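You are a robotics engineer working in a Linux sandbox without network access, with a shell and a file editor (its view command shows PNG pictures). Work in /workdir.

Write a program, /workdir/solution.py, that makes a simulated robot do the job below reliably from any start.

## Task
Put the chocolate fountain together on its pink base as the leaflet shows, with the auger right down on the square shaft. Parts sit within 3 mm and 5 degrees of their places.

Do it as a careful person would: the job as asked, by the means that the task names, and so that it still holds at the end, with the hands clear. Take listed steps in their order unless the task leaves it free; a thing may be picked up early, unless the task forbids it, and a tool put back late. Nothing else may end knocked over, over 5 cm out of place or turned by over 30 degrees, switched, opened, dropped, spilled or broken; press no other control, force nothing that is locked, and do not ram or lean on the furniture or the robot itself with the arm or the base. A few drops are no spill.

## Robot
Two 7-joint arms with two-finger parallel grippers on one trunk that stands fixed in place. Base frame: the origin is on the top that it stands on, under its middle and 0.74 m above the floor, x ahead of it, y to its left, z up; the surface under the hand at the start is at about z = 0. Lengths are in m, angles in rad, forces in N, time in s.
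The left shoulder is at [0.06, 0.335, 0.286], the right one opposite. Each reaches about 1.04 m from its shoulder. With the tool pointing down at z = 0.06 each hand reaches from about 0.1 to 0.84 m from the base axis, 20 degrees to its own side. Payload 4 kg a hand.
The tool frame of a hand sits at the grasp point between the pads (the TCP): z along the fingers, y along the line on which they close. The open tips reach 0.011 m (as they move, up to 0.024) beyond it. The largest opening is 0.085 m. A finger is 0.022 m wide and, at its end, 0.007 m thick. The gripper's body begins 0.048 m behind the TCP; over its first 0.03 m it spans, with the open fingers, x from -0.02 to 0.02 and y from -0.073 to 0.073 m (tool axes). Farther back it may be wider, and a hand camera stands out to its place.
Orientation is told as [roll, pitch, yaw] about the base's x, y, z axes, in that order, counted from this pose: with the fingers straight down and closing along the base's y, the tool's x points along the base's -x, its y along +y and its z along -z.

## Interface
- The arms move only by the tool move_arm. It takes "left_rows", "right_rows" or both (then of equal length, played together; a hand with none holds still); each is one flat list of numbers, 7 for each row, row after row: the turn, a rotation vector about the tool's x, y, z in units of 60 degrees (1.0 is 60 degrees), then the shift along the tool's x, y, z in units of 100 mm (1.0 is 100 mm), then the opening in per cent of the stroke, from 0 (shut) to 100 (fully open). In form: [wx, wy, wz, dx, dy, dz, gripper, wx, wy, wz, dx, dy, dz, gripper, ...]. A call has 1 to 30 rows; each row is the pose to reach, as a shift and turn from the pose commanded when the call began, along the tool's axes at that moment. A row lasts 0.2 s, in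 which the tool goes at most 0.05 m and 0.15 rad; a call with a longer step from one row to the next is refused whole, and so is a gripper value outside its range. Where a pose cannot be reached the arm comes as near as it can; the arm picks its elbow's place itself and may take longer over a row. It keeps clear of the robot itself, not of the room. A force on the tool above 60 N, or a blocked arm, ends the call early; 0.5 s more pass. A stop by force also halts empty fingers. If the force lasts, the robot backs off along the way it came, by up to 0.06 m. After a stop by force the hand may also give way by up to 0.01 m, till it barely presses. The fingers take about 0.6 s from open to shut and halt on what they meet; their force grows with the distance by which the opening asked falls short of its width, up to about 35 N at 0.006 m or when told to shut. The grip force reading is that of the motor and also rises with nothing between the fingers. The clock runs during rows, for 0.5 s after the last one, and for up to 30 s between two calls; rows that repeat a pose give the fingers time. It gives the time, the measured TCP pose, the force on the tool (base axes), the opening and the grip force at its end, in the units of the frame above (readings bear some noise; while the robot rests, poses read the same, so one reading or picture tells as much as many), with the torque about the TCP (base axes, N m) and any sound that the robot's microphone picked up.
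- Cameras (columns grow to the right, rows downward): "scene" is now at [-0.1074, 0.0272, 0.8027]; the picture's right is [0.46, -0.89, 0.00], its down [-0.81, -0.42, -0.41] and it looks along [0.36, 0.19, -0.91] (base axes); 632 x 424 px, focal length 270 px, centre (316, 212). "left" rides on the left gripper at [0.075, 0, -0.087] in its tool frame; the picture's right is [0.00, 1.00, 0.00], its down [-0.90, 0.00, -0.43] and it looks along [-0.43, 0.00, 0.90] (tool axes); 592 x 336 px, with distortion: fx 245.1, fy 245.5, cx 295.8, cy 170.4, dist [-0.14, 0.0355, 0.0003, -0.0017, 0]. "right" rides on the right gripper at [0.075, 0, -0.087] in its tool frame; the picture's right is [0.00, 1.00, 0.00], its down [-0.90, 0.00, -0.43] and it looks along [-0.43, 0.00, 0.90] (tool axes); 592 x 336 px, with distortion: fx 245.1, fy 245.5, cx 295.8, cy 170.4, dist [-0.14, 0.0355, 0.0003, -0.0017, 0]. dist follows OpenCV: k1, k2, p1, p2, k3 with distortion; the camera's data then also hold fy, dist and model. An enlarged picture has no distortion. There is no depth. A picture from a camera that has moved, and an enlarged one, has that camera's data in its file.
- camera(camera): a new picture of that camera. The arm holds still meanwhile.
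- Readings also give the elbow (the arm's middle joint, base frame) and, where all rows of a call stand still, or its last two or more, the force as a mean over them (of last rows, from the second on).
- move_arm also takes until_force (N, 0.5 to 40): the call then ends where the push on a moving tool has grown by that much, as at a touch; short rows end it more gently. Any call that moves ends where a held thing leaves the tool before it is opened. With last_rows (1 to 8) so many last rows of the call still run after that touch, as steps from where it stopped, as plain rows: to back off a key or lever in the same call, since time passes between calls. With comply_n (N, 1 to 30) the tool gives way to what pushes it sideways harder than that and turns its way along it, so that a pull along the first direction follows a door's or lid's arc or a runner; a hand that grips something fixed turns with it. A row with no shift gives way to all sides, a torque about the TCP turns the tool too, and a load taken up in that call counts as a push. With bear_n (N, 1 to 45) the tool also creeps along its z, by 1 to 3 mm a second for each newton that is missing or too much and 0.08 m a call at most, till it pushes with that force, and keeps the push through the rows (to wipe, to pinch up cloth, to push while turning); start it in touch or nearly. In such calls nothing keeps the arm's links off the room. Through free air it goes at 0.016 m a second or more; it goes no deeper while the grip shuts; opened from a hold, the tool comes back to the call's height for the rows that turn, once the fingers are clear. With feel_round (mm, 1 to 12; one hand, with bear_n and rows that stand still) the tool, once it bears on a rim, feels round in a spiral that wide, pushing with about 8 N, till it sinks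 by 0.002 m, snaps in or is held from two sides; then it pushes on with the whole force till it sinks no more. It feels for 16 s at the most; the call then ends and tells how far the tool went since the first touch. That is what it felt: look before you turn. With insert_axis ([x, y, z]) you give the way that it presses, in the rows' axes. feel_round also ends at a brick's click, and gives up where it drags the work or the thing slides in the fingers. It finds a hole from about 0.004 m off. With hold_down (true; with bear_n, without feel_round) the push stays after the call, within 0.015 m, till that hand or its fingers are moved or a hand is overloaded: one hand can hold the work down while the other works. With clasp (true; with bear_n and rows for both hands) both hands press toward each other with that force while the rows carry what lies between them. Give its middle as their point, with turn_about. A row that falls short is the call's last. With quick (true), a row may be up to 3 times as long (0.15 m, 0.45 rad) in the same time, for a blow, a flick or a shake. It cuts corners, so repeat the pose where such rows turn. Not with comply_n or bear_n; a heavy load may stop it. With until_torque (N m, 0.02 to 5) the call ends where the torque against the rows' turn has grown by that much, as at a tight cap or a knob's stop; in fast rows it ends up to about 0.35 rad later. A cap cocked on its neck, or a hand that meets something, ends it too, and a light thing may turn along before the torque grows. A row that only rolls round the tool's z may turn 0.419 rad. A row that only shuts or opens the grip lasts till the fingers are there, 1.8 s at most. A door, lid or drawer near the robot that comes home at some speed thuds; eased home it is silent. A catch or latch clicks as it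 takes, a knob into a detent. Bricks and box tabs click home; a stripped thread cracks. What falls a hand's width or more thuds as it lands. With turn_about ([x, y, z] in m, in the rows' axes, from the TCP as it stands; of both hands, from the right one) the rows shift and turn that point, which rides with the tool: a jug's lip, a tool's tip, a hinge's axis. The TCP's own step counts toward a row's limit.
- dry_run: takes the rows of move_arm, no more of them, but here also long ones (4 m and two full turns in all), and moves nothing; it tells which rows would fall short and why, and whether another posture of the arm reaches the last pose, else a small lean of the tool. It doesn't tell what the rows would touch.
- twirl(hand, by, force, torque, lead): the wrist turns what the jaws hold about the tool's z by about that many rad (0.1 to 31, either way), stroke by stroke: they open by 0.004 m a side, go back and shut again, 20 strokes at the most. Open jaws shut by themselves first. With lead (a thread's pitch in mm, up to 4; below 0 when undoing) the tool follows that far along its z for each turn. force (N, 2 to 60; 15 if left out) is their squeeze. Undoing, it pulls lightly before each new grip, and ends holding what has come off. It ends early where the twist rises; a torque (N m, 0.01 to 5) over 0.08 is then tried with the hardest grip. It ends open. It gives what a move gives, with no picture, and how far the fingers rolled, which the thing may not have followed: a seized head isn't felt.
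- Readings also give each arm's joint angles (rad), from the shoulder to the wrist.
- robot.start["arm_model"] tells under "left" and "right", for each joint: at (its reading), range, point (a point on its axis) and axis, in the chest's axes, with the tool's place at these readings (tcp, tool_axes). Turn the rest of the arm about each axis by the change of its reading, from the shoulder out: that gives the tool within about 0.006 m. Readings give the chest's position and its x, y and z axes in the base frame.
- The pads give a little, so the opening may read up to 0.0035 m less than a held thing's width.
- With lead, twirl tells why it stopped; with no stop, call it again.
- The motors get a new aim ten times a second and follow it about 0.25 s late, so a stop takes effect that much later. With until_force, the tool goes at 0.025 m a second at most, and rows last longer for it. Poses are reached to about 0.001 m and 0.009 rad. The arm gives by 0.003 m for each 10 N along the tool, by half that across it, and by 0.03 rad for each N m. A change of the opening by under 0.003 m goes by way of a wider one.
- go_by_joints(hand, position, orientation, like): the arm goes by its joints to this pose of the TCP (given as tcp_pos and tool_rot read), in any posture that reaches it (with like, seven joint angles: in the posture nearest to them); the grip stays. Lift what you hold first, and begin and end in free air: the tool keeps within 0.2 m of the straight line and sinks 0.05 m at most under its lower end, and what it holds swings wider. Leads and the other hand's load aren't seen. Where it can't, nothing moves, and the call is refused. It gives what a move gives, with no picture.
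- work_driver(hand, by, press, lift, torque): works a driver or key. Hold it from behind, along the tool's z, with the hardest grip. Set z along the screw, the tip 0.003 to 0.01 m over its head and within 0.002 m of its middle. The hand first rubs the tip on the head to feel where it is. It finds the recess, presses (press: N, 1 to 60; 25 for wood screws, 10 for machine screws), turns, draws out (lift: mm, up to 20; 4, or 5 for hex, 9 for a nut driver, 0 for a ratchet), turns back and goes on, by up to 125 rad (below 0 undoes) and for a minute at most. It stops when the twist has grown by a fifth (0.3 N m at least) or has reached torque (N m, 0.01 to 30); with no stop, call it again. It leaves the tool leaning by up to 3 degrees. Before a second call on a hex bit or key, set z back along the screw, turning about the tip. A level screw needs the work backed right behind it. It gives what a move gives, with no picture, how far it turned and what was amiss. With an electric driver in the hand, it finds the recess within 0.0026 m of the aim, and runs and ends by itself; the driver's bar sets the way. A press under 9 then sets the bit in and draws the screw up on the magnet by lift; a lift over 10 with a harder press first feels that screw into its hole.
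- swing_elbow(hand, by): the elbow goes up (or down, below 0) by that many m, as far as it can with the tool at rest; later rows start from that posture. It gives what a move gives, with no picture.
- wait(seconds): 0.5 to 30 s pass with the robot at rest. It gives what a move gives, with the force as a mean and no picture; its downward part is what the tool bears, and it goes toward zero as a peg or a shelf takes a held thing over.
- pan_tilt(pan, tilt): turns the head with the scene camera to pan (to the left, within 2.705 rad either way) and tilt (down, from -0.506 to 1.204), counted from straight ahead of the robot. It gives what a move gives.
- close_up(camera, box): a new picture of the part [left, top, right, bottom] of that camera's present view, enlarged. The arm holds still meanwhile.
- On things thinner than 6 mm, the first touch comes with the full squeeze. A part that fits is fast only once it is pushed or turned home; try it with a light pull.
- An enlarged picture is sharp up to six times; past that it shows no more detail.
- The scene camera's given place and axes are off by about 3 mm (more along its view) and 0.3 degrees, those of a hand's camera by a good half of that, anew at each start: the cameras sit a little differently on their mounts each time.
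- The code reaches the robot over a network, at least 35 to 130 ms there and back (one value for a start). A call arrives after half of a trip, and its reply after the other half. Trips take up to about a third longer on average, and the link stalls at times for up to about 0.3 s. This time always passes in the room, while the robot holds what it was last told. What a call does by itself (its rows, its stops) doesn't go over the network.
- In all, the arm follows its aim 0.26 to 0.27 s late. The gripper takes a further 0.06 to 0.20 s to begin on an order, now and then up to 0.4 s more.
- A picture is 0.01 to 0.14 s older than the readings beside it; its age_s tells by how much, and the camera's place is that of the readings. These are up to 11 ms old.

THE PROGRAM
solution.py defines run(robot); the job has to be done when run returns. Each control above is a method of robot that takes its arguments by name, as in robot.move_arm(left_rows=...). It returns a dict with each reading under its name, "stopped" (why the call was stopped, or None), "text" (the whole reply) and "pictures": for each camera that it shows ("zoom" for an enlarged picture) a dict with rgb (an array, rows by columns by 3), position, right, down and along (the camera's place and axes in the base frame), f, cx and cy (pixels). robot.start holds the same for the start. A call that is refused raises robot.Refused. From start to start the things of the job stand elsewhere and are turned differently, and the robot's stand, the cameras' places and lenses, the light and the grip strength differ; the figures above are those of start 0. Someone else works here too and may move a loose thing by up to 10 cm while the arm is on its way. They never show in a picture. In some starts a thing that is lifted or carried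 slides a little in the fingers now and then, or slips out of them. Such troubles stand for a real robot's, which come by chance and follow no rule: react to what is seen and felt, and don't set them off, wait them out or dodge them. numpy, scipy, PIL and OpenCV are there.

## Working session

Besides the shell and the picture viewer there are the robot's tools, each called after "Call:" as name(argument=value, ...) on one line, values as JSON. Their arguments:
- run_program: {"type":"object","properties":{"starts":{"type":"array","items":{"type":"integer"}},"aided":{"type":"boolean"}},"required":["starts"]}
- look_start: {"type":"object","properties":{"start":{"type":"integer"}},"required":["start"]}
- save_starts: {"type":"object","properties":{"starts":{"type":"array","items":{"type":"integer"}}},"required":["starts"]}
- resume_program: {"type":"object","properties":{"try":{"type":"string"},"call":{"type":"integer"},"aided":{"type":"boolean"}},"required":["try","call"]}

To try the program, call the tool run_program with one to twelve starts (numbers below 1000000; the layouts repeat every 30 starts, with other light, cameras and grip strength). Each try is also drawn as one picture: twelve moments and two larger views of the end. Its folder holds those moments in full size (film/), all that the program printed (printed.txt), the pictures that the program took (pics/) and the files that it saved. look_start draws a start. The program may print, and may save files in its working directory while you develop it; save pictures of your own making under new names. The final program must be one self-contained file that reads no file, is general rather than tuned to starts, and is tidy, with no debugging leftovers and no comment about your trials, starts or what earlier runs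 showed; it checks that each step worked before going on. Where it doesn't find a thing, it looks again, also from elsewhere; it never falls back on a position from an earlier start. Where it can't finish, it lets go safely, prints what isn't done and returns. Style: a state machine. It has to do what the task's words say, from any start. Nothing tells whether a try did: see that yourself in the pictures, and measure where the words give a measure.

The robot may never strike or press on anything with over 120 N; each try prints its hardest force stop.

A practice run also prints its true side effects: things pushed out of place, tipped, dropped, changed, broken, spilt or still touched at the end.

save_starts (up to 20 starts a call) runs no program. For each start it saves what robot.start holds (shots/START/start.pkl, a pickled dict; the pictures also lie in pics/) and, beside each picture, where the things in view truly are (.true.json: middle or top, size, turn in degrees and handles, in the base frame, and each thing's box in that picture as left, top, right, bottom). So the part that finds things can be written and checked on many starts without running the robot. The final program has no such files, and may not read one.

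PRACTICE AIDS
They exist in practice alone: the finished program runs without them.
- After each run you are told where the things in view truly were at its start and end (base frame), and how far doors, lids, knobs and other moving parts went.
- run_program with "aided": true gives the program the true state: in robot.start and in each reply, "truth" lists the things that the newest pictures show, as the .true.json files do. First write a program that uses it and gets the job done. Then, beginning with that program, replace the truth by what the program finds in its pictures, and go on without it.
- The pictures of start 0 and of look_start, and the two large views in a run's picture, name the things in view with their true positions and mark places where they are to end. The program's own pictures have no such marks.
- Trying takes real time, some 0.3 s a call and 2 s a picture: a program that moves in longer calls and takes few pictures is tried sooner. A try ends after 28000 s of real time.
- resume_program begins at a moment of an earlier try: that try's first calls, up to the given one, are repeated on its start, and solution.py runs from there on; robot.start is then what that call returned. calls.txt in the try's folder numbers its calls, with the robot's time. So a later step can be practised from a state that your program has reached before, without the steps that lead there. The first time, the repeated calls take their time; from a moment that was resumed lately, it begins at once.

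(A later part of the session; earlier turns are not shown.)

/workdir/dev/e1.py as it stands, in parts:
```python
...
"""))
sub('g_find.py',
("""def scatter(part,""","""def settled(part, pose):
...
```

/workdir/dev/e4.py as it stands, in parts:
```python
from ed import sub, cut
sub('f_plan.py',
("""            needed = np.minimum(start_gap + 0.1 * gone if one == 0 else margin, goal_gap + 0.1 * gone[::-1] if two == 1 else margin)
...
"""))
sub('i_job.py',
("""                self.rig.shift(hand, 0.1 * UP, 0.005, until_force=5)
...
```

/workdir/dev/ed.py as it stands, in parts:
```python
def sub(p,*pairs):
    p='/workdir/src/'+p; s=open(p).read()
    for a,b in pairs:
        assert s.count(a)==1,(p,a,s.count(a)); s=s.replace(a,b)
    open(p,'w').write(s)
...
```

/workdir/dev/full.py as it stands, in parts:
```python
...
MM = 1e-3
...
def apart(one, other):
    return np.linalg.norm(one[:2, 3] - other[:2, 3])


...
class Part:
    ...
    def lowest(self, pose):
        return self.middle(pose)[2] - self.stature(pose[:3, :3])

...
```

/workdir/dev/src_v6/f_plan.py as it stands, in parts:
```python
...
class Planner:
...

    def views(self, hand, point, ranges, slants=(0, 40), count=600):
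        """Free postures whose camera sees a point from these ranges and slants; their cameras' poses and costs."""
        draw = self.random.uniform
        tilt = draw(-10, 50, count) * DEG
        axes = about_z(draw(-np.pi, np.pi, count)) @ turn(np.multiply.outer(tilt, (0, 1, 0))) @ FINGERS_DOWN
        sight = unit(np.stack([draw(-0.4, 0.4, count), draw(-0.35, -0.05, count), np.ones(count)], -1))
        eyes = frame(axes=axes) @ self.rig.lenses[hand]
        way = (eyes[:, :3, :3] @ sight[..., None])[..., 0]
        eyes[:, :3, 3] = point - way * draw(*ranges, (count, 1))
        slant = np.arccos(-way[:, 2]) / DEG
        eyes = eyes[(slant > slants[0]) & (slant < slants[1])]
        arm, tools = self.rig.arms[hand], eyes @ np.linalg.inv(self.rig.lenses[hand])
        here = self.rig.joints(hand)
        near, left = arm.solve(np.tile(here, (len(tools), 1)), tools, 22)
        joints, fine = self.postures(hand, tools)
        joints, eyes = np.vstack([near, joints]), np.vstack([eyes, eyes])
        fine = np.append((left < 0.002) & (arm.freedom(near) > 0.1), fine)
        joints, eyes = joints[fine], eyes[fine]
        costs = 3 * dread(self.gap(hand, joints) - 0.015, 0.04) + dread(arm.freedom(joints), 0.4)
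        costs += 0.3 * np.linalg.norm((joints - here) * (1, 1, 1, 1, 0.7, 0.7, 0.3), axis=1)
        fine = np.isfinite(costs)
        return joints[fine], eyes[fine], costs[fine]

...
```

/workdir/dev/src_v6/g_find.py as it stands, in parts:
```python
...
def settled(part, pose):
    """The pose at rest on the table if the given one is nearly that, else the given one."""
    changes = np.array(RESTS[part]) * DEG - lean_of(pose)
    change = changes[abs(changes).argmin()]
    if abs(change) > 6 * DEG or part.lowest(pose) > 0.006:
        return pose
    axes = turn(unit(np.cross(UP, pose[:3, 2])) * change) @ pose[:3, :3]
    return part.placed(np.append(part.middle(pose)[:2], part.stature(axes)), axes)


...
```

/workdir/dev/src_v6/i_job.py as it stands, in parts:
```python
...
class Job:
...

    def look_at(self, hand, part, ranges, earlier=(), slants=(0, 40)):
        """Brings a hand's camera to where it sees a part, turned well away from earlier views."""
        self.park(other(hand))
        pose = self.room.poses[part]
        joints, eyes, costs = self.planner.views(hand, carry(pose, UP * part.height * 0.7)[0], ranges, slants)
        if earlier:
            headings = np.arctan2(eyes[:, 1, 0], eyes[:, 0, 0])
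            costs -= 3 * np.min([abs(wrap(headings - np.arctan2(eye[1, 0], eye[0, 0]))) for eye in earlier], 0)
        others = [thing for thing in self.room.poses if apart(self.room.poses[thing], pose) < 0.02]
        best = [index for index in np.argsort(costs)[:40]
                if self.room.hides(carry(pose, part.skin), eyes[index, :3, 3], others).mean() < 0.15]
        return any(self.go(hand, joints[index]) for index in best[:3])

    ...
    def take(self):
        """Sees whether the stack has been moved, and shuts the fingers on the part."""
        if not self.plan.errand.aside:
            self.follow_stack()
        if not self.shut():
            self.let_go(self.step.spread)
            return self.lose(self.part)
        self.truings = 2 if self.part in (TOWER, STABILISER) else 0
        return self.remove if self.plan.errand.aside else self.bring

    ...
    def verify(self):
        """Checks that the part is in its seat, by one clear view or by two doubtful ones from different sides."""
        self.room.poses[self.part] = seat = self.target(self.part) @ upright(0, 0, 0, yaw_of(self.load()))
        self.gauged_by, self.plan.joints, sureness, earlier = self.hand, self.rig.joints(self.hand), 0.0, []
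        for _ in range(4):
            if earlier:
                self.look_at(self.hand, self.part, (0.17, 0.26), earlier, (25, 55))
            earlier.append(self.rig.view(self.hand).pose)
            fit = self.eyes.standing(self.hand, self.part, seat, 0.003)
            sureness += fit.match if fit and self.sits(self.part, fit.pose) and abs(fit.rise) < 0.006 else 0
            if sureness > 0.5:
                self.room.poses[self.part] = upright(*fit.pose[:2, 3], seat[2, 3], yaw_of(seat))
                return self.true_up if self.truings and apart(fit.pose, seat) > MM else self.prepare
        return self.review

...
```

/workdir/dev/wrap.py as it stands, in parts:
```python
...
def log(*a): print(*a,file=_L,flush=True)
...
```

```bash
cd /workdir/dev; python - <<'E'
from ed import sub
sub('i_job.py',
("earlier=(), slants=(0, 40)):","earlier=(), slants=(8, 40)):"),
("self.truings = 2 if self.part","self.truings = 4 if self.part"),
("""                return self.true_up if self.truings and apart(fit.pose, seat) > MM else self.prepare
""","""                off_middle = self.truings and apart(fit.pose, seat) > (1.6 - 0.15 * self.truings) * MM
                return self.true_up if off_middle else self.prepare
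"""))
sub('g_find.py',("part.lowest(pose) > 0.006","part.lowest(pose) > 0.01"))
sub('f_plan.py',("def views(self, hand, point, ranges, slants=(0, 40), count=600):","def views(self, hand, point, ranges, slants, count=600):"))
E
cat inj.py; sh mki.sh "[7,(0,.15,.1,.8),(1,.45,.1,.95),(2,.45,.1,.98),(3,.2,.1,.95),(4,.2,.1,.95),(5,.2,.1,.95),(6,.2,.1,.95),(7,.25,.1,.95)]"
```

```text
# ================= drop injection
_rows=Rig.rows; _S['open']=None; _DROPS=[]
def _rw(s,hand,poses):
    o=_rows(s,hand,poses)
    if _S['open'] is not None:
        t=np.reshape(o[hand+'_rows'],(-1,7)); t[_S['open']:,6]=min(100,(s.opening(hand)+.03)/STROKE*100); o={hand+'_rows':t.ravel().tolist()}
    return o
Rig.rows=_rw
def inject(job,tools,share):
    rig,hand=job.rig,job.hand; rows=[rig.tool(hand)]
    for pose in tools:
        d,a=offset(rows[-1],pose); n=max(1,int(np.ceil(max(d/.02,a/.12)))); rows+=list(blend(rows[-1],pose,np.arange(1,n+1)/n))
    rows=rows[1:]; k=max(3,min(len(rows)-1,int(share*len(rows)))); first=max(0,k-8)
    if first: rig.play(hand,rows[:first])
    _S['open']=k-first
    try: rig.play(hand,(rows+[rows[-1]]*3)[first:k+3])
    finally: _S['open']=None
    rig.grips[hand]=min(100,rig.opening(hand)/STROKE*100)
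    log('   INJECT',job.step.part.name,k,len(rows),_p(rows[k]@np.linalg.inv(job.grasp)))
    return rows[k]@np.linalg.inv(job.grasp)

def _todo(s):
    if 'todo' not in _S:
        r=np.random.default_rng(int(1e4*abs(np.sum(s.rig.robot.start['left_tcp_pos'])+np.sum(s.rig.robot.start['left_force'])))+_INJ[0])
        _S['todo']=[(k,r.uniform(lo,hi)) for k,p,lo,hi in _INJ[1:] if r.random()<p]; log('   todo',_S['todo'])
    while _S['todo'] and _S['todo'][0][0]<s.done: _S['todo'].pop(0)
    return _S['todo']
_bring=Job.bring
def bring(s):
    todo=_todo(s)
    if not todo or todo[0][0]!=s.done or todo[0][1]>1: return _bring(s)
    _,share=todo.pop(0); _S['inj']=_S.get('inj',0)+1
    F=s.planner.delivery(s.hand,s.plan.errand,s.grasp); inject(s,F@s.grasp,share); raise Dropped
Job.bring=bring
_insert=Job.insert
def insert(s):
    todo=_todo(s)
    if todo and todo[0][0]==s.done and todo[0][1]>1:
        _,share=todo.pop(0); _S['inj']=_S.get('inj',0)+1
        top=s.load()[2,3]; s.lower(top+(share-1)*(s.step.seat*MM-top),np.zeros(3))
        s.rig.grip(s.hand,s.rig.opening(s.hand)+.012); s.rig.grip(s.hand,0); log('   INJECT in insert',s.part.name,_p(s.load()),s.rig.opening(s.hand))
    return _insert(s)
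Job.insert=insert
2139 dev/full.py
```

Call:
run_program(starts=[108,109,120,121,122,123,124,125,126,127,131,136], aided=true)

```text
start 108: the program ran to its end; ended at 1037 s after 412 calls; force stops 0; side effects: none; picture: runs/035_start108/film.png
truly, at the start (base frame, m): fountain base middle [0.155, -0.04, 0.042], turned -154.0 degrees; fountain basin middle [0.282, 0.213, 0.018], turned 89.0 degrees; fountain auger middle [0.161, 0.348, 0.083], turned -66.0 degrees; fountain tower middle [0.508, 0.205, 0.078], turned 72.0 degrees; large fountain tier middle [0.209, -0.217, 0.018], turned -99.0 degrees; middle fountain tier middle [0.206, -0.382, 0.016], turned -98.0 degrees; small fountain tier middle [0.315, -0.586, 0.015], turned 76.0 degrees; fountain crown middle [0.305, 0.38, 0.014], turned -109.0 degrees; auger stabiliser middle [0.323, -0.216, 0.017], turned -90.0 degrees; leaflet middle [0.528, -0.143, 0.133], turned -84.0 degrees; leaflet middle [0.871, -0.05, 0.133], turned 90.0 degrees
truly, at the end (base frame, m): fountain base middle [0.155, -0.04, 0.042], turned -154.0 degrees; fountain basin middle [0.155, -0.039, 0.074], turned 151.0 degrees; fountain auger middle [0.155, -0.039, 0.152], turned -65.0 degrees; fountain tower middle [0.154, -0.039, 0.138], turned 7.0 degrees; large fountain tier middle [0.154, -0.039, 0.118], turned -80.0 degrees; middle fountain tier middle [0.155, -0.039, 0.154], turned -114.0 degrees; small fountain tier middle [0.155, -0.039, 0.187], turned -162.0 degrees; fountain crown middle [0.155, -0.039, 0.219], turned -125.0 degrees; auger stabiliser middle [0.155, -0.04, 0.235], turned -115.0 degrees
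The fountain is together.
done 8 real 0 inj 3

start 109: the program ran to its end; ended at 1495 s after 556 calls; force stops 0; side effects: none; picture: runs/035_start109/film.png
truly, at the start (base frame, m): fountain base middle [0.3, 0.01, 0.042], turned -96.0 degrees; fountain basin middle [0.3, 0.193, 0.018], turned -95.0 degrees; fountain auger middle [0.263, 0.467, 0.083], turned -88.0 degrees; large fountain tier middle [0.215, -0.147, 0.018], turned -93.0 degrees; middle fountain tier middle [0.38, -0.212, 0.016], turned 99.0 degrees; small fountain tier middle [0.22, -0.279, 0.015], turned -48.0 degrees; fountain crown middle [0.159, 0.247, 0.014], turned -2.0 degrees; auger stabiliser middle [0.416, -0.323, 0.017], turned 113.0 degrees; leaflet middle [0.559, 0.075, 0.133], turned -89.0 degrees
truly, at the end (base frame, m): fountain base middle [0.3, 0.01, 0.042], turned -96.0 degrees; fountain basin middle [0.3, 0.01, 0.074], turned -114.0 degrees; fountain auger middle [0.3, 0.01, 0.152], turned -6.0 degrees; fountain tower middle [0.299, 0.01, 0.138], turned -114.0 degrees; large fountain tier middle [0.299, 0.01, 0.118], turned -93.0 degrees; middle fountain tier middle [0.167, -0.23, 0.016], turned 98.0 degrees; small fountain tier middle [0.226, -0.295, 0.015], turned -44.0 degrees; fountain crown middle [0.159, 0.247, 0.014], turned -2.0 degrees; auger stabiliser middle [0.416, -0.323, 0.017], turned 113.0 degrees
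Stopped: no progress at 'find'. Not put on: middle tier, small tier, crown, stabiliser.
done 4 real 1 inj 2

start 120: the program ran to its end; ended at 2572 s after 842 calls; force stops 0; side effects: none; picture: runs/035_start120/film.png
truly, at the start (base frame, m): fountain base middle [0.147, 0.201, 0.042], turned -1.0 degrees; fountain basin middle [0.224, 0.433, 0.018], turned 81.0 degrees; fountain auger middle [0.376, 0.555, 0.083], turned -59.0 degrees; fountain tower middle [0.307, 0.249, 0.078], turned -26.0 degrees; large fountain tier middle [0.26, 0.042, 0.018], turned -97.0 degrees; middle fountain tier middle [0.295, -0.145, 0.016], turned -124.0 degrees; small fountain tier middle [0.114, -0.229, 0.015], turned -2.0 degrees; fountain crown middle [0.175, 0.661, 0.014], turned -137.0 degrees; auger stabiliser middle [0.351, 0.171, 0.017], turned 17.0 degrees; leaflet middle [0.599, 0.272, 0.133], turned -89.0 degrees
truly, at the end (base frame, m): fountain base middle [0.147, 0.201, 0.042], turned -1.0 degrees; fountain basin middle [0.147, 0.2, 0.074], turned -19.0 degrees; fountain auger middle [0.147, 0.2, 0.152], turned -91.0 degrees; fountain tower middle [0.147, 0.201, 0.138], turned -28.0 degrees; large fountain tier middle [0.146, 0.202, 0.118], turned -100.0 degrees; middle fountain tier middle [0.146, 0.202, 0.154], turned -139.0 degrees; small fountain tier middle [0.147, 0.201, 0.187], turned 107.0 degrees; auger stabiliser middle [0.351, 0.171, 0.017], turned 17.0 degrees
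Stopped: no progress at 'find'. Not put on: crown, stabiliser.
done 6 real 0 inj 3

start 121: the program ran to its end; ended at 930 s after 421 calls; force stops 0; side effects: none; picture: runs/035_start121/film.png
truly, at the start (base frame, m): fountain base middle [0.303, 0.123, 0.042], turned -82.0 degrees; fountain basin middle [0.265, 0.33, 0.018], turned -92.0 degrees; fountain auger middle [0.343, 0.543, 0.083], turned -92.0 degrees; fountain tower middle [0.406, 0.506, 0.078], turned -5.0 degrees; large fountain tier middle [0.131, 0.053, 0.018], turned -12.0 degrees; middle fountain tier middle [0.093, -0.158, 0.016], turned 64.0 degrees; small fountain tier middle [0.314, -0.387, 0.015], turned 143.0 degrees; fountain crown middle [0.47, 0.363, 0.014], turned -2.0 degrees; auger stabiliser middle [0.249, -0.225, 0.017], turned 1.0 degrees; leaflet middle [0.578, 0.083, 0.133], turned -102.0 degrees
truly, at the end (base frame, m): fountain base middle [0.303, 0.123, 0.042], turned -82.0 degrees; fountain basin middle [0.304, 0.122, 0.074], turned -34.0 degrees; fountain auger middle [0.303, 0.122, 0.152], turned -82.0 degrees; fountain tower middle [0.303, 0.122, 0.138], turned -83.0 degrees; large fountain tier middle [0.303, 0.122, 0.118], turned -33.0 degrees; middle fountain tier middle [0.303, 0.122, 0.154], turned -13.0 degrees; small fountain tier middle [0.304, 0.122, 0.187], turned -107.0 degrees; fountain crown middle [0.304, 0.123, 0.219], turned -24.0 degrees; auger stabiliser middle [0.303, 0.122, 0.235], turned 14.0 degrees
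The fountain is together.
done 8 real 0 inj 1

start 122: the program ran to its end; ended at 1512 s after 609 calls; force stops 0; side effects: none; picture: runs/035_start122/film.png
truly, at the start (base frame, m): fountain base middle [0.243, 0.269, 0.042], turned -59.0 degrees; fountain basin middle [0.236, 0.507, 0.018], turned -179.0 degrees; fountain auger middle [0.148, 0.625, 0.083], turned -71.0 degrees; fountain tower middle [0.444, 0.518, 0.078], turned -142.0 degrees; large fountain tier middle [0.205, 0.077, 0.018], turned -90.0 degrees; middle fountain tier middle [0.359, -0.001, 0.016], turned 89.0 degrees; small fountain tier middle [0.171, -0.297, 0.015], turned 103.0 degrees; fountain crown middle [0.273, 0.687, 0.014], turned -61.0 degrees; auger stabiliser middle [0.413, -0.232, 0.017], turned 115.0 degrees; leaflet middle [0.585, 0.209, 0.133], turned -85.0 degrees
truly, at the end (base frame, m): fountain base middle [0.243, 0.268, 0.042], turned -60.0 degrees; fountain basin middle [0.244, 0.269, 0.074], turned -125.0 degrees; fountain auger middle [0.243, 0.269, 0.152], turned 120.0 degrees; fountain tower middle [0.243, 0.269, 0.138], turned -104.0 degrees; large fountain tier middle [0.242, 0.269, 0.118], turned -94.0 degrees; middle fountain tier middle [0.089, 0.046, 0.016], turned -167.0 degrees; small fountain tier middle [0.171, -0.297, 0.015], turned 103.0 degrees; fountain crown middle [0.273, 0.687, 0.014], turned -61.0 degrees; auger stabiliser middle [0.413, -0.232, 0.017], turned 115.0 degrees
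Stopped: no progress at 'gauge'. Not put on: middle tier, small tier, crown, stabiliser.
done 4 real 0 inj 3

start 123: the program ran to its end; ended at 1174 s after 516 calls; force stops 0; side effects: none; picture: runs/035_start123/film.png
truly, at the start (base frame, m): fountain base middle [0.15, 0.152, 0.042], turned 176.0 degrees; fountain basin middle [0.346, 0.211, 0.018], turned 11.0 degrees; fountain tower middle [0.379, 0.379, 0.078], turned -119.0 degrees; large fountain tier middle [0.359, 0.023, 0.018], turned -171.0 degrees; middle fountain tier middle [0.485, -0.19, 0.016], turned 3.0 degrees; small fountain tier middle [0.222, -0.376, 0.015], turned -39.0 degrees; fountain crown middle [0.369, 0.538, 0.014], turned -6.0 degrees; auger stabiliser middle [0.353, -0.103, 0.017], turned 174.0 degrees; leaflet middle [0.574, 0.119, 0.133], turned -86.0 degrees
truly, at the end (base frame, m): fountain base middle [0.15, 0.152, 0.042], turned 176.0 degrees; fountain basin middle [0.15, 0.152, 0.074], turned 63.0 degrees; fountain auger middle [0.15, 0.152, 0.152], turned -4.0 degrees; fountain tower middle [0.15, 0.152, 0.138], turned -82.0 degrees; large fountain tier middle [0.15, 0.153, 0.118], turned -126.0 degrees; middle fountain tier middle [0.15, 0.152, 0.154], turned 53.0 degrees; small fountain tier middle [0.15, 0.153, 0.187], turned -104.0 degrees; fountain crown middle [0.15, 0.152, 0.219], turned -92.0 degrees; auger stabiliser middle [0.151, 0.153, 0.235], turned 138.0 degrees
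The fountain is together.
done 8 real 3 inj 1

start 124: the program ran to its end; ended at 1259 s after 520 calls; force stops 0; side effects: none; picture: runs/035_start124/film.png
truly, at the start (base frame, m): fountain base middle [0.224, 0.008, 0.042], turned 36.0 degrees; fountain basin middle [0.285, 0.2, 0.018], turned -90.0 degrees; fountain auger middle [0.275, 0.43, 0.083], turned -55.0 degrees; fountain tower middle [0.256, 0.505, 0.078], turned -21.0 degrees; large fountain tier middle [0.249, -0.174, 0.018], turned -78.0 degrees; middle fountain tier middle [0.383, -0.259, 0.016], turned -92.0 degrees; small fountain tier middle [0.205, -0.46, 0.015], turned 84.0 degrees; fountain crown middle [0.283, 0.354, 0.014], turned 80.0 degrees; auger stabiliser middle [0.228, -0.357, 0.017], turned 97.0 degrees; leaflet middle [0.543, 0.118, 0.133], turned -106.0 degrees
truly, at the end (base frame, m): fountain base middle [0.224, 0.008, 0.042], turned 36.0 degrees; fountain basin middle [0.224, 0.008, 0.074], turned -95.0 degrees; fountain auger middle [0.224, 0.008, 0.152], turned 36.0 degrees; fountain tower middle [0.224, 0.008, 0.138], turned -26.0 degrees; large fountain tier middle [0.225, 0.008, 0.118], turned -106.0 degrees; middle fountain tier middle [0.225, 0.009, 0.154], turned -70.0 degrees; small fountain tier middle [0.225, 0.009, 0.187], turned -98.0 degrees; fountain crown middle [0.224, 0.008, 0.219], turned 142.0 degrees; auger stabiliser middle [0.225, 0.008, 0.235], turned 112.0 degrees
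The fountain is together.
done 8 real 1 inj 3

start 125: the program ran to its end; ended at 883 s after 354 calls; force stops 0; side effects: none; picture: runs/035_start125/film.png
truly, at the start (base frame, m): fountain base middle [0.175, -0.168, 0.042], turned 46.0 degrees; fountain basin middle [0.27, 0.105, 0.018], turned 165.0 degrees; fountain auger middle [0.289, 0.288, 0.083], turned -93.0 degrees; fountain tower middle [0.142, 0.404, 0.078], turned -85.0 degrees; large fountain tier middle [0.461, -0.475, 0.018], turned -67.0 degrees; middle fountain tier middle [0.215, -0.352, 0.016], turned -169.0 degrees; small fountain tier middle [0.297, -0.53, 0.015], turned -127.0 degrees; fountain crown middle [0.426, 0.353, 0.014], turned 46.0 degrees; auger stabiliser middle [0.37, -0.352, 0.017], turned 166.0 degrees; leaflet middle [0.581, -0.139, 0.133], turned -98.0 degrees
truly, at the end (base frame, m): fountain base middle [0.175, -0.168, 0.042], turned 46.0 degrees; fountain basin middle [0.174, -0.168, 0.074], turned -180.0 degrees; fountain auger middle [0.174, -0.168, 0.152], turned -45.0 degrees; fountain tower middle [0.174, -0.168, 0.138], turned -92.0 degrees; large fountain tier middle [0.174, -0.168, 0.118], turned -143.0 degrees; middle fountain tier middle [0.174, -0.168, 0.154], turned -168.0 degrees; small fountain tier middle [0.174, -0.168, 0.187], turned 126.0 degrees; fountain crown middle [0.174, -0.168, 0.219], turned -54.0 degrees; auger stabiliser middle [0.176, -0.169, 0.235], turned 104.0 degrees
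The fountain is together.
done 8 real 0 inj 1

start 126: the program ran to its end; ended at 903 s after 369 calls; force stops 0; side effects: none; picture: runs/035_start126/film.png
truly, at the start (base frame, m): fountain base middle [0.276, 0.145, 0.042], turned -156.0 degrees; fountain basin middle [0.359, 0.378, 0.018], turned -172.0 degrees; fountain auger middle [0.224, 0.454, 0.083], turned -72.0 degrees; fountain tower middle [0.396, 0.546, 0.078], turned 94.0 degrees; large fountain tier middle [0.274, -0.045, 0.018], turned -104.0 degrees; middle fountain tier middle [0.082, -0.166, 0.016], turned -148.0 degrees; small fountain tier middle [0.348, -0.217, 0.015], turned 97.0 degrees; auger stabiliser middle [0.246, -0.326, 0.017], turned 107.0 degrees; leaflet middle [0.567, 0.009, 0.133], turned -99.0 degrees
truly, at the end (base frame, m): fountain base middle [0.276, 0.145, 0.042], turned -156.0 degrees; fountain basin middle [0.277, 0.145, 0.074], turned -110.0 degrees; fountain auger middle [0.276, 0.145, 0.152], turned -67.0 degrees; fountain tower middle [0.276, 0.145, 0.138], turned 45.0 degrees; large fountain tier middle [0.276, 0.146, 0.118], turned -111.0 degrees; middle fountain tier middle [0.276, 0.145, 0.154], turned 139.0 degrees; small fountain tier middle [0.277, 0.145, 0.187], turned 178.0 degrees; fountain crown middle [0.277, 0.144, 0.219], turned 54.0 degrees; auger stabiliser middle [0.276, 0.144, 0.235], turned 114.0 degrees
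The fountain is together.
done 8 real 0 inj 1

start 127: the program ran to its end; ended at 1122 s after 463 calls; force stops 0; side effects: none; picture: runs/035_start127/film.png
truly, at the start (base frame, m): fountain base middle [0.267, 0.04, 0.042], turned -71.0 degrees; fountain basin middle [0.22, 0.24, 0.018], turned 90.0 degrees; fountain auger middle [0.353, 0.459, 0.083], turned -119.0 degrees; fountain tower middle [0.202, 0.405, 0.078], turned 122.0 degrees; large fountain tier middle [0.213, -0.183, 0.018], turned 134.0 degrees; middle fountain tier middle [0.433, -0.224, 0.016], turned -98.0 degrees; small fountain tier middle [0.235, -0.462, 0.015], turned -73.0 degrees; fountain crown middle [0.417, 0.04, 0.014], turned -147.0 degrees; auger stabiliser middle [0.354, -0.1, 0.017], turned 153.0 degrees; leaflet middle [0.577, 0.068, 0.133], turned -91.0 degrees
truly, at the end (base frame, m): fountain base middle [0.267, 0.04, 0.042], turned -71.0 degrees; fountain basin middle [0.266, 0.04, 0.074], turned 75.0 degrees; fountain auger middle [0.266, 0.04, 0.152], turned -161.0 degrees; fountain tower middle [0.266, 0.041, 0.138], turned 120.0 degrees; large fountain tier middle [0.266, 0.041, 0.118], turned 165.0 degrees; middle fountain tier middle [0.266, 0.042, 0.154], turned -106.0 degrees; small fountain tier middle [0.266, 0.042, 0.187], turned -139.0 degrees; fountain crown middle [0.266, 0.041, 0.219], turned -119.0 degrees; auger stabiliser middle [0.267, 0.041, 0.235], turned -163.0 degrees
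The fountain is together.
done 8 real 0 inj 3

start 131: the program ran to its end; ended at 2413 s after 734 calls; force stops 0; side effects: cf tower on the floor; picture: runs/035_start131/film.png
truly, at the start (base frame, m): fountain base middle [0.438, -0.059, 0.042], turned 168.0 degrees; fountain basin middle [0.499, -0.308, 0.018], turned -118.0 degrees; fountain auger middle [0.325, -0.364, 0.083], turned 107.0 degrees; fountain tower middle [0.347, -0.55, 0.078], turned 56.0 degrees; large fountain tier middle [0.424, 0.135, 0.018], turned 107.0 degrees; middle fountain tier middle [0.298, 0.367, 0.016], turned 122.0 degrees; small fountain tier middle [0.453, 0.32, 0.015], turned 38.0 degrees; fountain crown middle [0.265, -0.434, 0.014], turned -51.0 degrees; leaflet middle [0.194, -0.028, 0.133], turned 93.0 degrees
truly, at the end (base frame, m): fountain base middle [0.493, -0.096, 0.042], turned 164.0 degrees; fountain basin middle [0.494, -0.097, 0.074], turned -50.0 degrees; fountain auger middle [0.493, -0.096, 0.152], turned -16.0 degrees; large fountain tier middle [0.424, 0.135, 0.018], turned 107.0 degrees; middle fountain tier middle [0.298, 0.367, 0.016], turned 122.0 degrees; small fountain tier middle [0.453, 0.32, 0.015], turned 38.0 degrees; fountain crown middle [0.265, -0.434, 0.014], turned -51.0 degrees
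Stopped: the right arm finds no way to its rest. Not put on: auger, tower, large tier, middle tier, small tier, crown, stabiliser.
done 1 real 0 inj 3

start 136: the program ran to its end; ended at 1186 s after 500 calls; force stops 0; side effects: none; picture: runs/035_start136/film.png
truly, at the start (base frame, m): fountain base middle [0.451, 0.101, 0.042], turned 177.0 degrees; fountain basin middle [0.399, -0.14, 0.018], turned 159.0 degrees; fountain auger middle [0.388, -0.367, 0.083], turned 114.0 degrees; fountain tower middle [0.478, -0.329, 0.078], turned 138.0 degrees; large fountain tier middle [0.435, 0.271, 0.018], turned -65.0 degrees; middle fountain tier middle [0.233, 0.337, 0.016], turned 162.0 degrees; small fountain tier middle [0.474, 0.551, 0.015], turned 2.0 degrees; fountain crown middle [0.3, -0.297, 0.014], turned 115.0 degrees; auger stabiliser middle [0.462, 0.466, 0.017], turned 83.0 degrees; leaflet middle [0.165, 0.034, 0.133], turned 91.0 degrees
truly, at the end (base frame, m): fountain base middle [0.451, 0.101, 0.042], turned 177.0 degrees; fountain basin middle [0.452, 0.1, 0.074], turned 171.0 degrees; fountain auger middle [0.451, 0.1, 0.152], turned 87.0 degrees; fountain tower middle [0.451, 0.101, 0.138], turned 118.0 degrees; large fountain tier middle [0.45, 0.099, 0.118], turned -62.0 degrees; middle fountain tier middle [0.508, 0.256, 0.016], turned 96.0 degrees; small fountain tier middle [0.474, 0.551, 0.015], turned 2.0 degrees; fountain crown middle [0.3, -0.297, 0.014], turned 115.0 degrees; auger stabiliser middle [0.462, 0.466, 0.017], turned 83.0 degrees
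Stopped: no progress at 'find'. Not put on: middle tier, small tier, crown, stabiliser.
done 4 real 0 inj 1
```

```bash
cd /workdir; cat > dev/tl.sh <<'E'
# tl.sh RUN FROM-PATTERN N
awk "/$2/{f=1} f{print}" /workdir/runs/$1/log.txt | grep -v "NONE m0.[012]" | grep -v "^   #.*move_arm" | cut -c1-${4:-175} | head -$3
E
grep -h "INJECT\|todo\|REAL" runs/035_start109/log.txt | cut -c1-150; sh dev/tl.sh 035_start109 "INJECT middle|DROP middle" 34; echo; grep -h "INJECT\|todo\|REAL" runs/035_start136/log.txt | cut -c1-150; sh dev/tl.sh 035_start136 "INJECT middle|DROP middle" 24
```

```text
   todo [(2, 0.4207251007695316), (4, 0.806102576704325), (6, 0.4364592768368829), (7, 0.3617548845144696)]
   #152 !! REAL DROP tower take [200.46 475.87  39.84] y-177 l0.5
   INJECT middle tier 30 38 [256.37 -91.26 265.4 ] y30 l0.1
   INJECT middle tier 30 38 [256.37 -91.26 265.4 ] y30 l0.1
#299 t823 cpu256 recover middle tier right
#301 t827 cpu256 review middle tier right
   [102] standing scene basin m0.87 c0.62 dz5.4 [300.9    8.9   56.56] y-116 l0.0 T[300, 10, 74] z56 y-114 l0
#306 t835 cpu258 find middle tier right
   [103] standing scene middle tier NONE m0.35 c1.00 dz0.0 [ 162.25 -226.62   -2.99] y-52 l0.0 T[167, -230, 16] z0 y98 l180
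   scan scene left: ['middle tier'] ['middle tier 0.90 [ 167.41 -232.46   16.  ]']
   [104, 105, 106] rummage middle tier lead 0.90 [ 167.41 -232.46   16.  ] m0.55 c0.99 mid [ 167.66 -230.39   15.89] l179 T[167, -230, 16] z0 y98 l180
#321 t862 cpu284 prepare middle tier right
#322 t862 cpu285 find middle tier right
   [107] standing scene small tier m0.66 c1.00 dz1.7 [ 227.11 -297.08    0.04] y33 l0.0 T[226, -295, 15] z0 y-44 l0
   [108] standing scene middle tier NONE m0.30 c1.00 dz0.0 [ 166.14 -230.33   -1.42] y146 l0.0 T[167, -230, 16] z0 y98 l180
   scan scene left: ['middle tier'] ['middle tier 0.97 [ 167.22 -231.54   16.  ]', 'middle tier 0.39 [ 163.4  -217.23   16.  ]']
   [109, 110, 111] rummage middle tier lead 0.97 [ 167.22 -231.54   16.  ] m0.62 c1.00 mid [ 167.51 -230.15   15.45] l179 T[167, -230, 16] z0 y98 l180
#343 t920 cpu312 prepare middle tier right
#344 t920 cpu312 find middle tier right
   [112] standing scene small tier m0.69 c1.00 dz3.0 [ 227.16 -297.02    0.08] y-58 l0.0 T[226, -295, 15] z0 y-44 l0
   [113] standing scene middle tier NONE m0.32 c1.00 dz0.0 [ 162.17 -227.31   -3.02] y130 l0.0 T[167, -230, 16] z0 y98 l180
   scan scene left: ['middle tier'] ['middle tier 0.96 [ 167.18 -231.46   16.  ]']
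   [114, 115, 116] rummage middle tier lead 0.96 [ 167.18 -231.46   16.  ] m0.58 c1.00 mid [ 167.33 -230.29   15.8 ] l179 T[167, -230, 16] z0 y98 l180
#363 t972 cpu335 prepare middle tier right
#364 t972 cpu336 find middle tier right
   [117] standing scene small tier m0.68 c1.00 dz1.7 [ 227.11 -297.06    0.04] y-42 l0.0 T[226, -295, 15] z0 y-44 l0
   [118] standing scene middle tier NONE m0.32 c1.00 dz0.0 [ 161.73 -226.1    -1.54] y-174 l0.0 T[167, -230, 16] z0 y98 l180
   scan scene left: ['middle tier'] ['middle tier 0.96 [ 167.3  -231.61   16.  ]', 'middle tier 0.36 [ 165.89 -214.27   16.  ]']
   [119, 120, 121] rummage middle tier lead 0.96 [ 167.3  -231.61   16.  ] m0.74 c1.00 mid [ 167.19 -230.51   15.72] l180 T[167, -230, 16] z0 y98 l180
#383 t1022 cpu359 prepare middle tier right
#384 t1022 cpu359 find middle tier right
   [122] standing scene small tier m0.66 c1.00 dz1.7 [ 227.1  -297.09    0.04] y76 l0.0 T[226, -295, 15] z0 y-44 l0
   [123] standing scene middle tier NONE m0.30 c1.00 dz0.0 [ 161.64 -226.06   -1.51] y160 l0.0 T[167, -230, 16] z0 y98 l180
   scan scene left: ['middle tier'] ['middle tier 0.96 [ 167.1  -231.59   16.  ]', 'middle tier 0.37 [ 163.84 -215.61   16.  ]']
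   [124, 125, 126] rummage middle tier lead 0.96 [ 167.1  -231.59   16.  ] m0.60 c0.99 mid [ 167.64 -230.19   16.16] l180 T[167, -230, 16] z0 y98 l180
#403 t1073 cpu385 prepare middle tier right
#404 t1073 cpu386 find middle tier right

   todo [(4, 0.9217068220739578), (7, 0.5491842895541963)]
   INJECT middle tier 47 51 [470.16 140.23 265.4 ] y151 l0.1
   INJECT middle tier 47 51 [470.16 140.23 265.4 ] y151 l0.1
#204 t506 cpu126 recover middle tier left
#206 t510 cpu126 review middle tier left
   [56] standing scene basin m0.90 c0.63 dz1.9 [450.87 100.08  56.49] y54 l0.0 T[452, 100, 74] z56 y171 l0
#211 t518 cpu129 find middle tier left
   [57] standing scene middle tier NONE m0.30 c1.00 dz0.0 [527.77 264.34   1.41] y62 l0.0 T[508, 256, 16] z0 y96 l180
   [58] standing scene middle tier m0.38 c0.95 dz-1.5 [492.56 249.19  -0.05] y-172 l0.0 T[508, 256, 16] z0 y96 l180
   [59] standing scene middle tier m0.39 c0.95 dz-0.1 [492.46 249.15  -0.  ] y-50 l0.0 T[508, 256, 16] z0 y96 l180
   scan scene left: ['middle tier'] ['middle tier 1.38 [492.56 249.19  15.95]', 'middle tier 1.39 [492.46 249.15  16.  ]', 'middle tier 0.35 [ 51.99 316.46  16.  ]', 'middle t
   [62, 63, 64] rummage middle tier lead 1.07 [505.26 255.4   16.  ] m0.50 c0.99 mid [506.31 255.34  16.28] l178 T[508, 256, 16] z0 y96 l180
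#231 t550 cpu154 prepare middle tier left
#232 t550 cpu154 find middle tier left
   [66] standing scene middle tier m0.43 c0.96 dz-1.5 [492.55 249.23  -0.05] y-64 l0.0 T[508, 256, 16] z0 y96 l180
   [67] standing scene middle tier m0.39 c0.95 dz-1.5 [492.58 249.19  -0.05] y130 l0.0 T[508, 256, 16] z0 y96 l180
   scan scene left: ['middle tier'] ['middle tier 1.43 [492.55 249.23  15.95]', 'middle tier 1.39 [492.58 249.19  15.95]', 'middle tier 0.35 [ 50.75 315.17  16.  ]', 'middle t
   [68] standing left middle tier NONE m0.36 c1.00 dz0.0 [506.04 254.29  -2.72] y-64 l0.0 T[508, 256, 16] z0 y96 l180
   [69] standing left middle tier NONE m0.33 c1.00 dz0.0 [503.8  259.9   -3.34] y130 l0.0 T[508, 256, 16] z0 y96 l180
   [70, 71, 72] rummage middle tier lead 1.06 [506.   255.36  16.  ] m0.67 c1.00 mid [506.53 255.66  15.98] l180 T[508, 256, 16] z0 y96 l180
#254 t603 cpu181 prepare middle tier left
#255 t603 cpu181 find middle tier left
   [74] standing scene middle tier m0.39 c0.96 dz-1.4 [492.67 249.2   -0.05] y20 l0.0 T[508, 256, 16] z0 y96 l180
   [75] standing scene middle tier m0.45 c0.96 dz-2.9 [492.63 249.29  -0.1 ] y70 l0.0 T[508, 256, 16] z0 y96 l180
   scan scene left: ['middle tier'] ['middle tier 1.39 [492.67 249.2   15.95]', 'middle tier 1.45 [492.63 249.29  15.9 ]', 'middle tier 0.35 [ 51.98 316.29  16.  ]', 'middle t
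   [78, 79, 80] rummage middle tier lead 1.08 [506.32 255.47  16.  ] m0.65 c0.99 mid [506.33 256.    15.73] l178 T[508, 256, 16] z0 y96 l180
```

```bash
cd /workdir; sh dev/tl.sh 035_start122 "INJECT middle|DROP middle" 44; echo; sh dev/tl.sh 035_start120 "INJECT crown|DROP crown" 40
```

```text
   INJECT middle tier 36 47 [176.21 163.19 265.4 ] y44 l0.2
#381 t942 cpu307 recover middle tier right
#383 t945 cpu307 review middle tier right
   [104] standing scene basin m0.93 c0.62 dz-1.2 [243.35 270.53  56.44] y55 l0.0 T[244, 269, 74] z56 y-125 l0
#390 t957 cpu310 find middle tier right
   [105] standing scene middle tier m0.66 c0.50 dz-2.8 [85.21 46.5  -0.06] y57 l0.0 T[89, 46, 16] z0 y-167 l180
   scan scene left: [] []
#397 t957 cpu312 prepare middle tier right
   plan middle tier  at22 slack30 right cost 8.93 tilt 48
#398 t957 cpu332 gauge middle tier right
   [106] standing right tower m0.67 c0.66 dz0.4 [242.34 269.75  59.67] y63 l0.0 T[243, 269, 138] z60 y-104 l0
#401 t987 cpu334 approach middle tier right
#406 t1000 cpu334 find middle tier right
   [108] standing scene middle tier m0.63 c0.50 dz-2.8 [85.15 46.46 -0.06] y-161 l0.0 T[89, 46, 16] z0 y-167 l180
   scan scene left: [] []
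#416 t1011 cpu337 prepare middle tier right
   plan middle tier  at22 slack30 right cost 8.88 tilt 47
#417 t1011 cpu356 gauge middle tier right
   [109] standing right tower m0.63 c0.71 dz0.2 [242.34 269.51  59.67] y63 l0.0 T[243, 269, 138] z60 y-104 l0
#420 t1038 cpu358 approach middle tier right
#425 t1048 cpu358 find middle tier right
   [111] standing scene middle tier m0.65 c0.50 dz-2.8 [85.18 46.45 -0.06] y-129 l0.0 T[89, 46, 16] z0 y-167 l180
   scan scene left: [] []
#435 t1059 cpu362 prepare middle tier right
   plan middle tier  at22 slack30 right cost 8.96 tilt 54
#436 t1059 cpu382 gauge middle tier right
   [112] standing right tower m0.62 c0.68 dz0.2 [242.29 269.59  59.67] y64 l0.0 T[243, 269, 138] z60 y-104 l0
#439 t1088 cpu384 approach middle tier right
#445 t1099 cpu385 find middle tier right
   [114] standing scene middle tier m0.61 c0.50 dz-0.1 [85.1  46.44 -0.  ] y48 l0.0 T[89, 46, 16] z0 y-167 l180
   scan scene left: [] []
#455 t1109 cpu388 prepare middle tier right
   plan middle tier  at22 slack30 right cost 8.94 tilt 47
#456 t1109 cpu406 gauge middle tier right
   [115] standing right tower m0.58 c0.68 dz0.4 [242.51 269.78  59.68] y64 l0.0 T[243, 269, 138] z60 y-104 l0
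#459 t1135 cpu409 approach middle tier right
#464 t1146 cpu409 find middle tier right
   [117] standing scene middle tier m0.67 c0.50 dz-2.8 [85.2  46.5  -0.06] y-29 l0.0 T[89, 46, 16] z0 y-167 l180
   scan scene left: [] []
#474 t1156 cpu412 prepare middle tier right
   plan middle tier  at22 slack30 right cost 9.20 tilt 54
#475 t1156 cpu429 gauge middle tier right
   [118] standing right tower m0.57 c0.69 dz0.5 [242.44 269.76  59.69] y64 l0.0 T[243, 269, 138] z60 y-104 l0
#478 t1181 cpu431 approach middle tier right
```

```bash
cd /workdir; grep -h "INJECT\|todo\|REAL" runs/035_start120/log.txt | cut -c1-150 | uniq; grep -n "crown" runs/035_start120/log.txt | grep -v "NONE m0.[01]" | cut -c1-170 | head -40; echo; grep -h "INJECT\|todo\|REAL" runs/035_start131/log.txt | cut -c1-150 | uniq;  sh dev/tl.sh 035_start131 "INJECT tower" 30; tail -22 runs/035_start131/log.txt | cut -c1-200
```

```text
   todo [(1, 0.1719610052292837), (4, 0.44173691859654196), (5, 0.9303823822860342)]
   INJECT auger 9 54 [375.83 554.96 150.  ] y-73 l0.0
   INJECT middle tier 16 37 [245.    14.84  66.07] y34 l0.3
   INJECT small tier 50 54 [184.95 172.68 265.4 ] y-138 l0.0
14:   [11] standing scene crown NONE m0.31 c1.00 dz0.0 [334.1  266.53  -1.39] y86 l0.0 T[175, 661, 14] z0 y-137 l0
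15:   [12] standing scene crown NONE m0.25 c1.00 dz0.0 [357.03 279.56  -1.41] y21 l0.0 T[175, 661, 14] z0 y-137 l0
18:   scan scene left: ['auger', 'tower', 'crown'] ['tower 1.54 [313.45 252.7   77.59]', 'auger 1.56 [383.07 559.22  83.  ]', 'auger 1.45 [374.12 549.11  83.  ]']
22:   [17] standing left crown m1.00 c1.00 dz6.9 [176.66 665.97   0.14] y-112 l0.0 T[175, 661, 14] z0 y-137 l0
340:   plan crown  at12 slack30 left cost 4.94 tilt 25
341:#457 t1229 cpu422 gauge crown left
343:#463 t1245 cpu425 approach crown left
344:   [124] standing left crown m1.00 c1.00 dz3.2 [175.29 661.8    0.17] y-112 l0.0 T[175, 661, 14] z0 y-137 l0
345:   !! MOVED crown [0.175, 0.661, 0.014] -> [0.202, 0.734, 0.014] 0
347:#471 t1259 cpu425 find crown left
348:   [126] standing scene crown NONE m0.23 c0.57 dz0.0 [522.55  88.09  -1.39] y-110 l0.0 T[202, 734, 14] z0 y-126 l0
349:   [127] standing scene crown NONE m0.25 c0.65 dz0.0 [  38.09 -302.18   -1.39] y11 l0.0 T[202, 734, 14] z0 y-126 l0
350:   scan scene left: ['crown'] ['crown 0.44 [  -4.93 -307.89   24.65]', 'crown 0.37 [ -5.09 294.64  24.65]', 'crown 0.42 [191.9  452.12  24.65]', 'crown 0.48 [592.2   
351:   [128, 129, 130] rummage crown lead 0.48 [592.2   46.17  24.65] m0.33 c0.48 mid [559.77  70.43  17.33] l119 T[202, 734, 14] z0 y-126 l0
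352:   [131, 132, 133] rummage crown lead 0.48 [592.2   46.17  24.65] m0.35 c0.48 mid [569.11  70.64  17.15] l119 T[202, 734, 14] z0 y-126 l0
353:   [134, 135, 136] rummage crown lead 0.48 [592.2   46.17  24.65] m0.28 c0.56 mid [548.45  69.76  16.98] l118 T[202, 734, 14] z0 y-126 l0
355:   [138, 139, 140] rummage crown lead 0.44 [  -4.93 -307.89   24.65] m0.25 c0.86 mid [  15.17 -330.97   35.91] l111 T[202, 734, 14] z0 y-126 l0
356:   [141, 142, 143] rummage crown lead 0.44 [  -4.93 -307.89   24.65] m0.33 c0.81 mid [  22.58 -331.54   22.46] l106 T[202, 734, 14] z0 y-126 l0
357:   [144, 145, 146] rummage crown lead 0.44 [  -4.93 -307.89   24.65] m0.29 c0.87 mid [  16.13 -324.78   33.56] l111 T[202, 734, 14] z0 y-126 l0
359:   [148, 149, 150] rummage crown lead 0.42 [191.9  452.12  24.65] m0.05 c0.46 mid [265.14 473.48  33.95] l114 T[202, 734, 14] z0 y-126 l0
360:   [151, 152, 153] rummage crown lead 0.42 [191.9  452.12  24.65] m0.06 c0.81 mid [244.08 457.38  37.45] l89 T[202, 734, 14] z0 y-126 l0
361:   [154, 155, 156] rummage crown lead 0.42 [191.9  452.12  24.65] m0.06 c0.78 mid [242.74 452.2   38.55] l91 T[202, 734, 14] z0 y-126 l0
362:   [157, 158, 159] rummage crown lead 0.39 [147.23 201.14 138.  ] m0.25 c0.50 mid [149.19 200.06 193.43] l160 T[202, 734, 14] z0 y-126 l0
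363:   [160, 161, 162] rummage crown lead 0.39 [147.23 201.14 138.  ] m0.24 c0.43 mid [149.88 199.57 186.15] l8 T[202, 734, 14] z0 y-126 l0
364:   [163, 164, 165] rummage crown lead 0.39 [147.23 201.14 138.  ] m0.32 c0.38 mid [149.89 201.32 191.04] l160 T[202, 734, 14] z0 y-126 l0
365:   [166] refit left crown m0.65 c0.50 dz0.0 [145.78 197.04 202.47] y-146 l160.1 T[202, 734, 14] z0 y-126 l0
366:#532 t1513 cpu666 prepare crown left
367:#533 t1513 cpu672 find crown left
368:   [167] standing scene crown NONE m0.22 c0.59 dz0.0 [521.35  88.05   0.01] y125 l0.0 T[202, 734, 14] z0 y-126 l0
369:   [168] standing scene crown NONE m0.22 c0.64 dz0.0 [  37.91 -301.71   -0.02] y-0 l0.0 T[202, 734, 14] z0 y-126 l0
370:   scan scene left: ['crown'] ['crown 0.43 [  -4.11 -300.82   24.65]', 'crown 0.34 [ 11.15 319.27  24.65]', 'crown 0.42 [198.49 463.51  24.65]', 'crown 0.48 [519.41  
371:   [169, 170, 171] rummage crown lead 0.48 [519.41  45.73  24.65] m0.27 c0.71 mid [529.22  75.48  16.75] l90 T[202, 734, 14] z0 y-126 l0
372:   [172, 173, 174] rummage crown lead 0.48 [519.41  45.73  24.65] m0.28 c0.72 mid [529.22  74.54  20.28] l87 T[202, 734, 14] z0 y-126 l0
373:   [175, 176, 177] rummage crown lead 0.48 [519.41  45.73  24.65] m0.34 c0.76 mid [526.68  74.51  22.97] l86 T[202, 734, 14] z0 y-126 l0
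374:   [178] refit left crown m0.62 c0.85 dz0.0 [528.25  89.36  22.96] y29 l92.2 T[202, 734, 14] z0 y-126 l0
375:#553 t1590 cpu738 prepare crown left
376:#554 t1590 cpu743 find crown left
377:   [179] standing scene crown NONE m0.25 c0.57 dz0.0 [522.68  88.13  -1.39] y-46 l0.0 T[202, 734, 14] z0 y-126 l0
379:   scan scene left: ['crown'] ['crown 0.46 [  -5.02 -306.95   24.65]', 'crown 0.35 [ -5.2  292.98  24.65]', 'crown 0.42 [198.36 463.12  24.65]', 'crown 0.48 [521.24  
380:   [181, 182, 183] rummage crown lead 0.48 [521.24  45.32  24.65] m0.25 c0.48 mid [530.85  83.29  17.8 ] l98 T[202, 734, 14] z0 y-126 l0

   todo [(0, 0.6550035051849451), (1, 0.7064513628965441), (2, 0.9056373025908847), (7, 0.32866843172150706)]
   INJECT basin 18 29 [ 494.98 -194.27  114.  ] y165 l0.0
   INJECT auger 22 32 [ 435.9  -204.53  150.  ] y8 l0.1
   INJECT tower 47 52 [ 527.36 -154.08  265.4 ] y79 l0.1
   INJECT tower 47 52 [ 527.36 -154.08  265.4 ] y79 l0.1
#356 t970 cpu417 recover tower right
#358 t973 cpu417 review tower right
   [126] standing scene basin m0.74 c0.89 dz-0.5 [493.02 -94.79  56.45] y40 l0.0 T[493, -96, 74] z56 y-50 l0
#364 t978 cpu420 find auger right
   scan scene left: ['auger', 'tower'] ['tower 0.33 [-73.16  -8.32  77.5 ]', 'auger 0.34 [167.29 410.51  83.  ]']
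   [135] refit right auger m0.37 c1.00 dz0.0 [493.12 -96.46  76.16] y-1 l12.4 T[485, -81, 153] z68 y-15 l13
   !! MOVED auger [0.485, -0.081, 0.153] -> [0.493, -0.096, 0.152] 0
   !! MOVED tower [0.508, -0.116, 0.15] -> [0.882, -0.178, -0.714] 90
   #386 go_by_joints right t1044 F[1.4 0.5 0.1] M[-0.03 -0.02 -0.02] o66.0 [ 515.3  -191.44   90.66] y60 l11.7 ['heard: thud, thud']
   [136, 137, 138] rummage auger lead 0.39 [492.76 -95.36  78.  ] m0.23 c1.00 mid [ 485.27 -116.94  171.93] l147 T[493, -96, 152] z69 y-16 l0
   [139, 140, 141] rummage auger lead 0.39 [492.76 -95.36  78.  ] m0.24 c1.00 mid [529.17 -72.49 162.77] l145 T[493, -96, 152] z69 y-16 l0
   [142, 143, 144] rummage auger lead 0.39 [492.76 -95.36  78.  ] m0.24 c1.00 mid [ 485.08 -116.53  172.26] l147 T[493, -96, 152] z69 y-16 l0
   [145, 146, 147] rummage tower lead 0.39 [492.76 -95.36  78.  ] m0.17 c0.89 mid [486.78 -58.03 160.12] l157 T[882, -178, -714] z-741 y-57 l90
   [148, 149, 150] rummage tower lead 0.39 [492.76 -95.36  78.  ] m0.17 c1.00 mid [ 507.86 -126.16  156.73] l168 T[882, -178, -714] z-741 y-57 l90
   [151, 152, 153] rummage tower lead 0.39 [492.76 -95.36  78.  ] m0.15 c0.93 mid [ 504.02 -139.56  172.62] l172 T[882, -178, -714] z-741 y-57 l90
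   [154, 155, 156] rummage auger lead 0.34 [167.29 410.51  83.  ] m0.04 c1.00 mid [160.99 379.03  24.02] l94 T[493, -96, 152] z69 y-16 l0
   [157, 158, 159] rummage auger lead 0.34 [167.29 410.51  83.  ] m0.04 c1.00 mid [160.12 373.84  18.07] l105 T[493, -96, 152] z69 y-16 l0
   [160, 161, 162] rummage auger lead 0.34 [167.29 410.51  83.  ] m0.04 c1.00 mid [160.38 373.16  12.99] l101 T[493, -96, 152] z69 y-16 l0
   [163, 164, 165] rummage tower lead 0.33 [-73.16  -8.32  77.5 ] m0.34 c0.61 mid [-77.5    4.64  97.23] l156 T[882, -178, -714] z-741 y-57 l90
   [166, 167, 168] rummage tower lead 0.33 [-73.16  -8.32  77.5 ] m0.34 c0.54 mid [-68.61  24.07  66.06] l146 T[882, -178, -714] z-741 y-57 l90
   [169, 170, 171] rummage tower lead 0.33 [-73.16  -8.32  77.5 ] m0.28 c0.55 mid [-73.81  23.61  69.39] l149 T[882, -178, -714] z-741 y-57 l90
#422 t1264 cpu694 search auger right
   scan right left: ['auger', 'tower'] []
   scan left left: ['auger', 'tower'] []
   scan right left: ['auger', 'tower'] []
   scan right left: ['auger', 'tower'] ['tower 0.35 [ 405.57 -161.26   24.7 ]']
   [181] standing left auger NONE m0.30 c0.90 dz0.0 [278.8  388.47  -0.07] y-103 l0.0 T[493, -96, 152] z69 y-16 l0
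   scan left left: ['auger', 'tower'] []
   scan right left: ['auger', 'tower'] []
   [290, 291, 292] rummage tower lead 0.34 [142.89 392.93  77.5 ] m0.13 c0.88 mid [103.38 354.54  67.6 ] l146 T[882, -178, -714] z-741 y-57 l90
   [293, 294, 295] rummage tower lead 0.34 [142.89 392.93  77.5 ] m0.16 c0.92 mid [106.69 355.19  71.41] l155 T[882, -178, -714] z-741 y-57 l90
   [296, 297, 298] rummage tower lead 0.34 [-72.87  -7.13  77.5 ] m0.28 c1.00 mid [-83.95   0.85  56.76] l175 T[882, -178, -714] z-741 y-57 l90
   [299, 300, 301] rummage tower lead 0.34 [-72.87  -7.13  77.5 ] m0.23 c1.00 mid [-88.    -3.43  87.41] l174 T[882, -178, -714] z-741 y-57 l90
   [302, 303, 304] rummage tower lead 0.34 [-72.87  -7.13  77.5 ] m0.27 c1.00 mid [-78.57  -2.83  71.8 ] l168 T[882, -178, -714] z-741 y-57 l90
   GIVEUP GiveUp('the right arm finds no way to its rest') 0, in pursue
    self.examine(lead)
    ~~~~~~~~~~~~^^^^^^
  File "solution.py", line 1728, in examine
    self.confirm(part, settled(part, best.pose), eyes)
    ~~~~~~~~~~~~^^^^^^^^^^^^^^^^^^^^^^^^^^^^^^^^^^^^^^
  File "solution.py", line 1732, in confirm
    hand = self.look_over(part.middle(pose), 0.2, carry(pose, part.skin), earlier)
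  File "solution.py", line 1694, in look_over
    self.park(other(hand))
    ~~~~~~~~~^^^^^^^^^^^^^
  File "solution.py", line 1676, in park
    raise GiveUp(f"the {hand} arm finds no way to its rest")
<run_path>.GiveUp: the right arm finds no way to its rest

#730 t2398 cpu1464 abandon auger right
END 734 calls 319 pics cpu 1465.47636975
```

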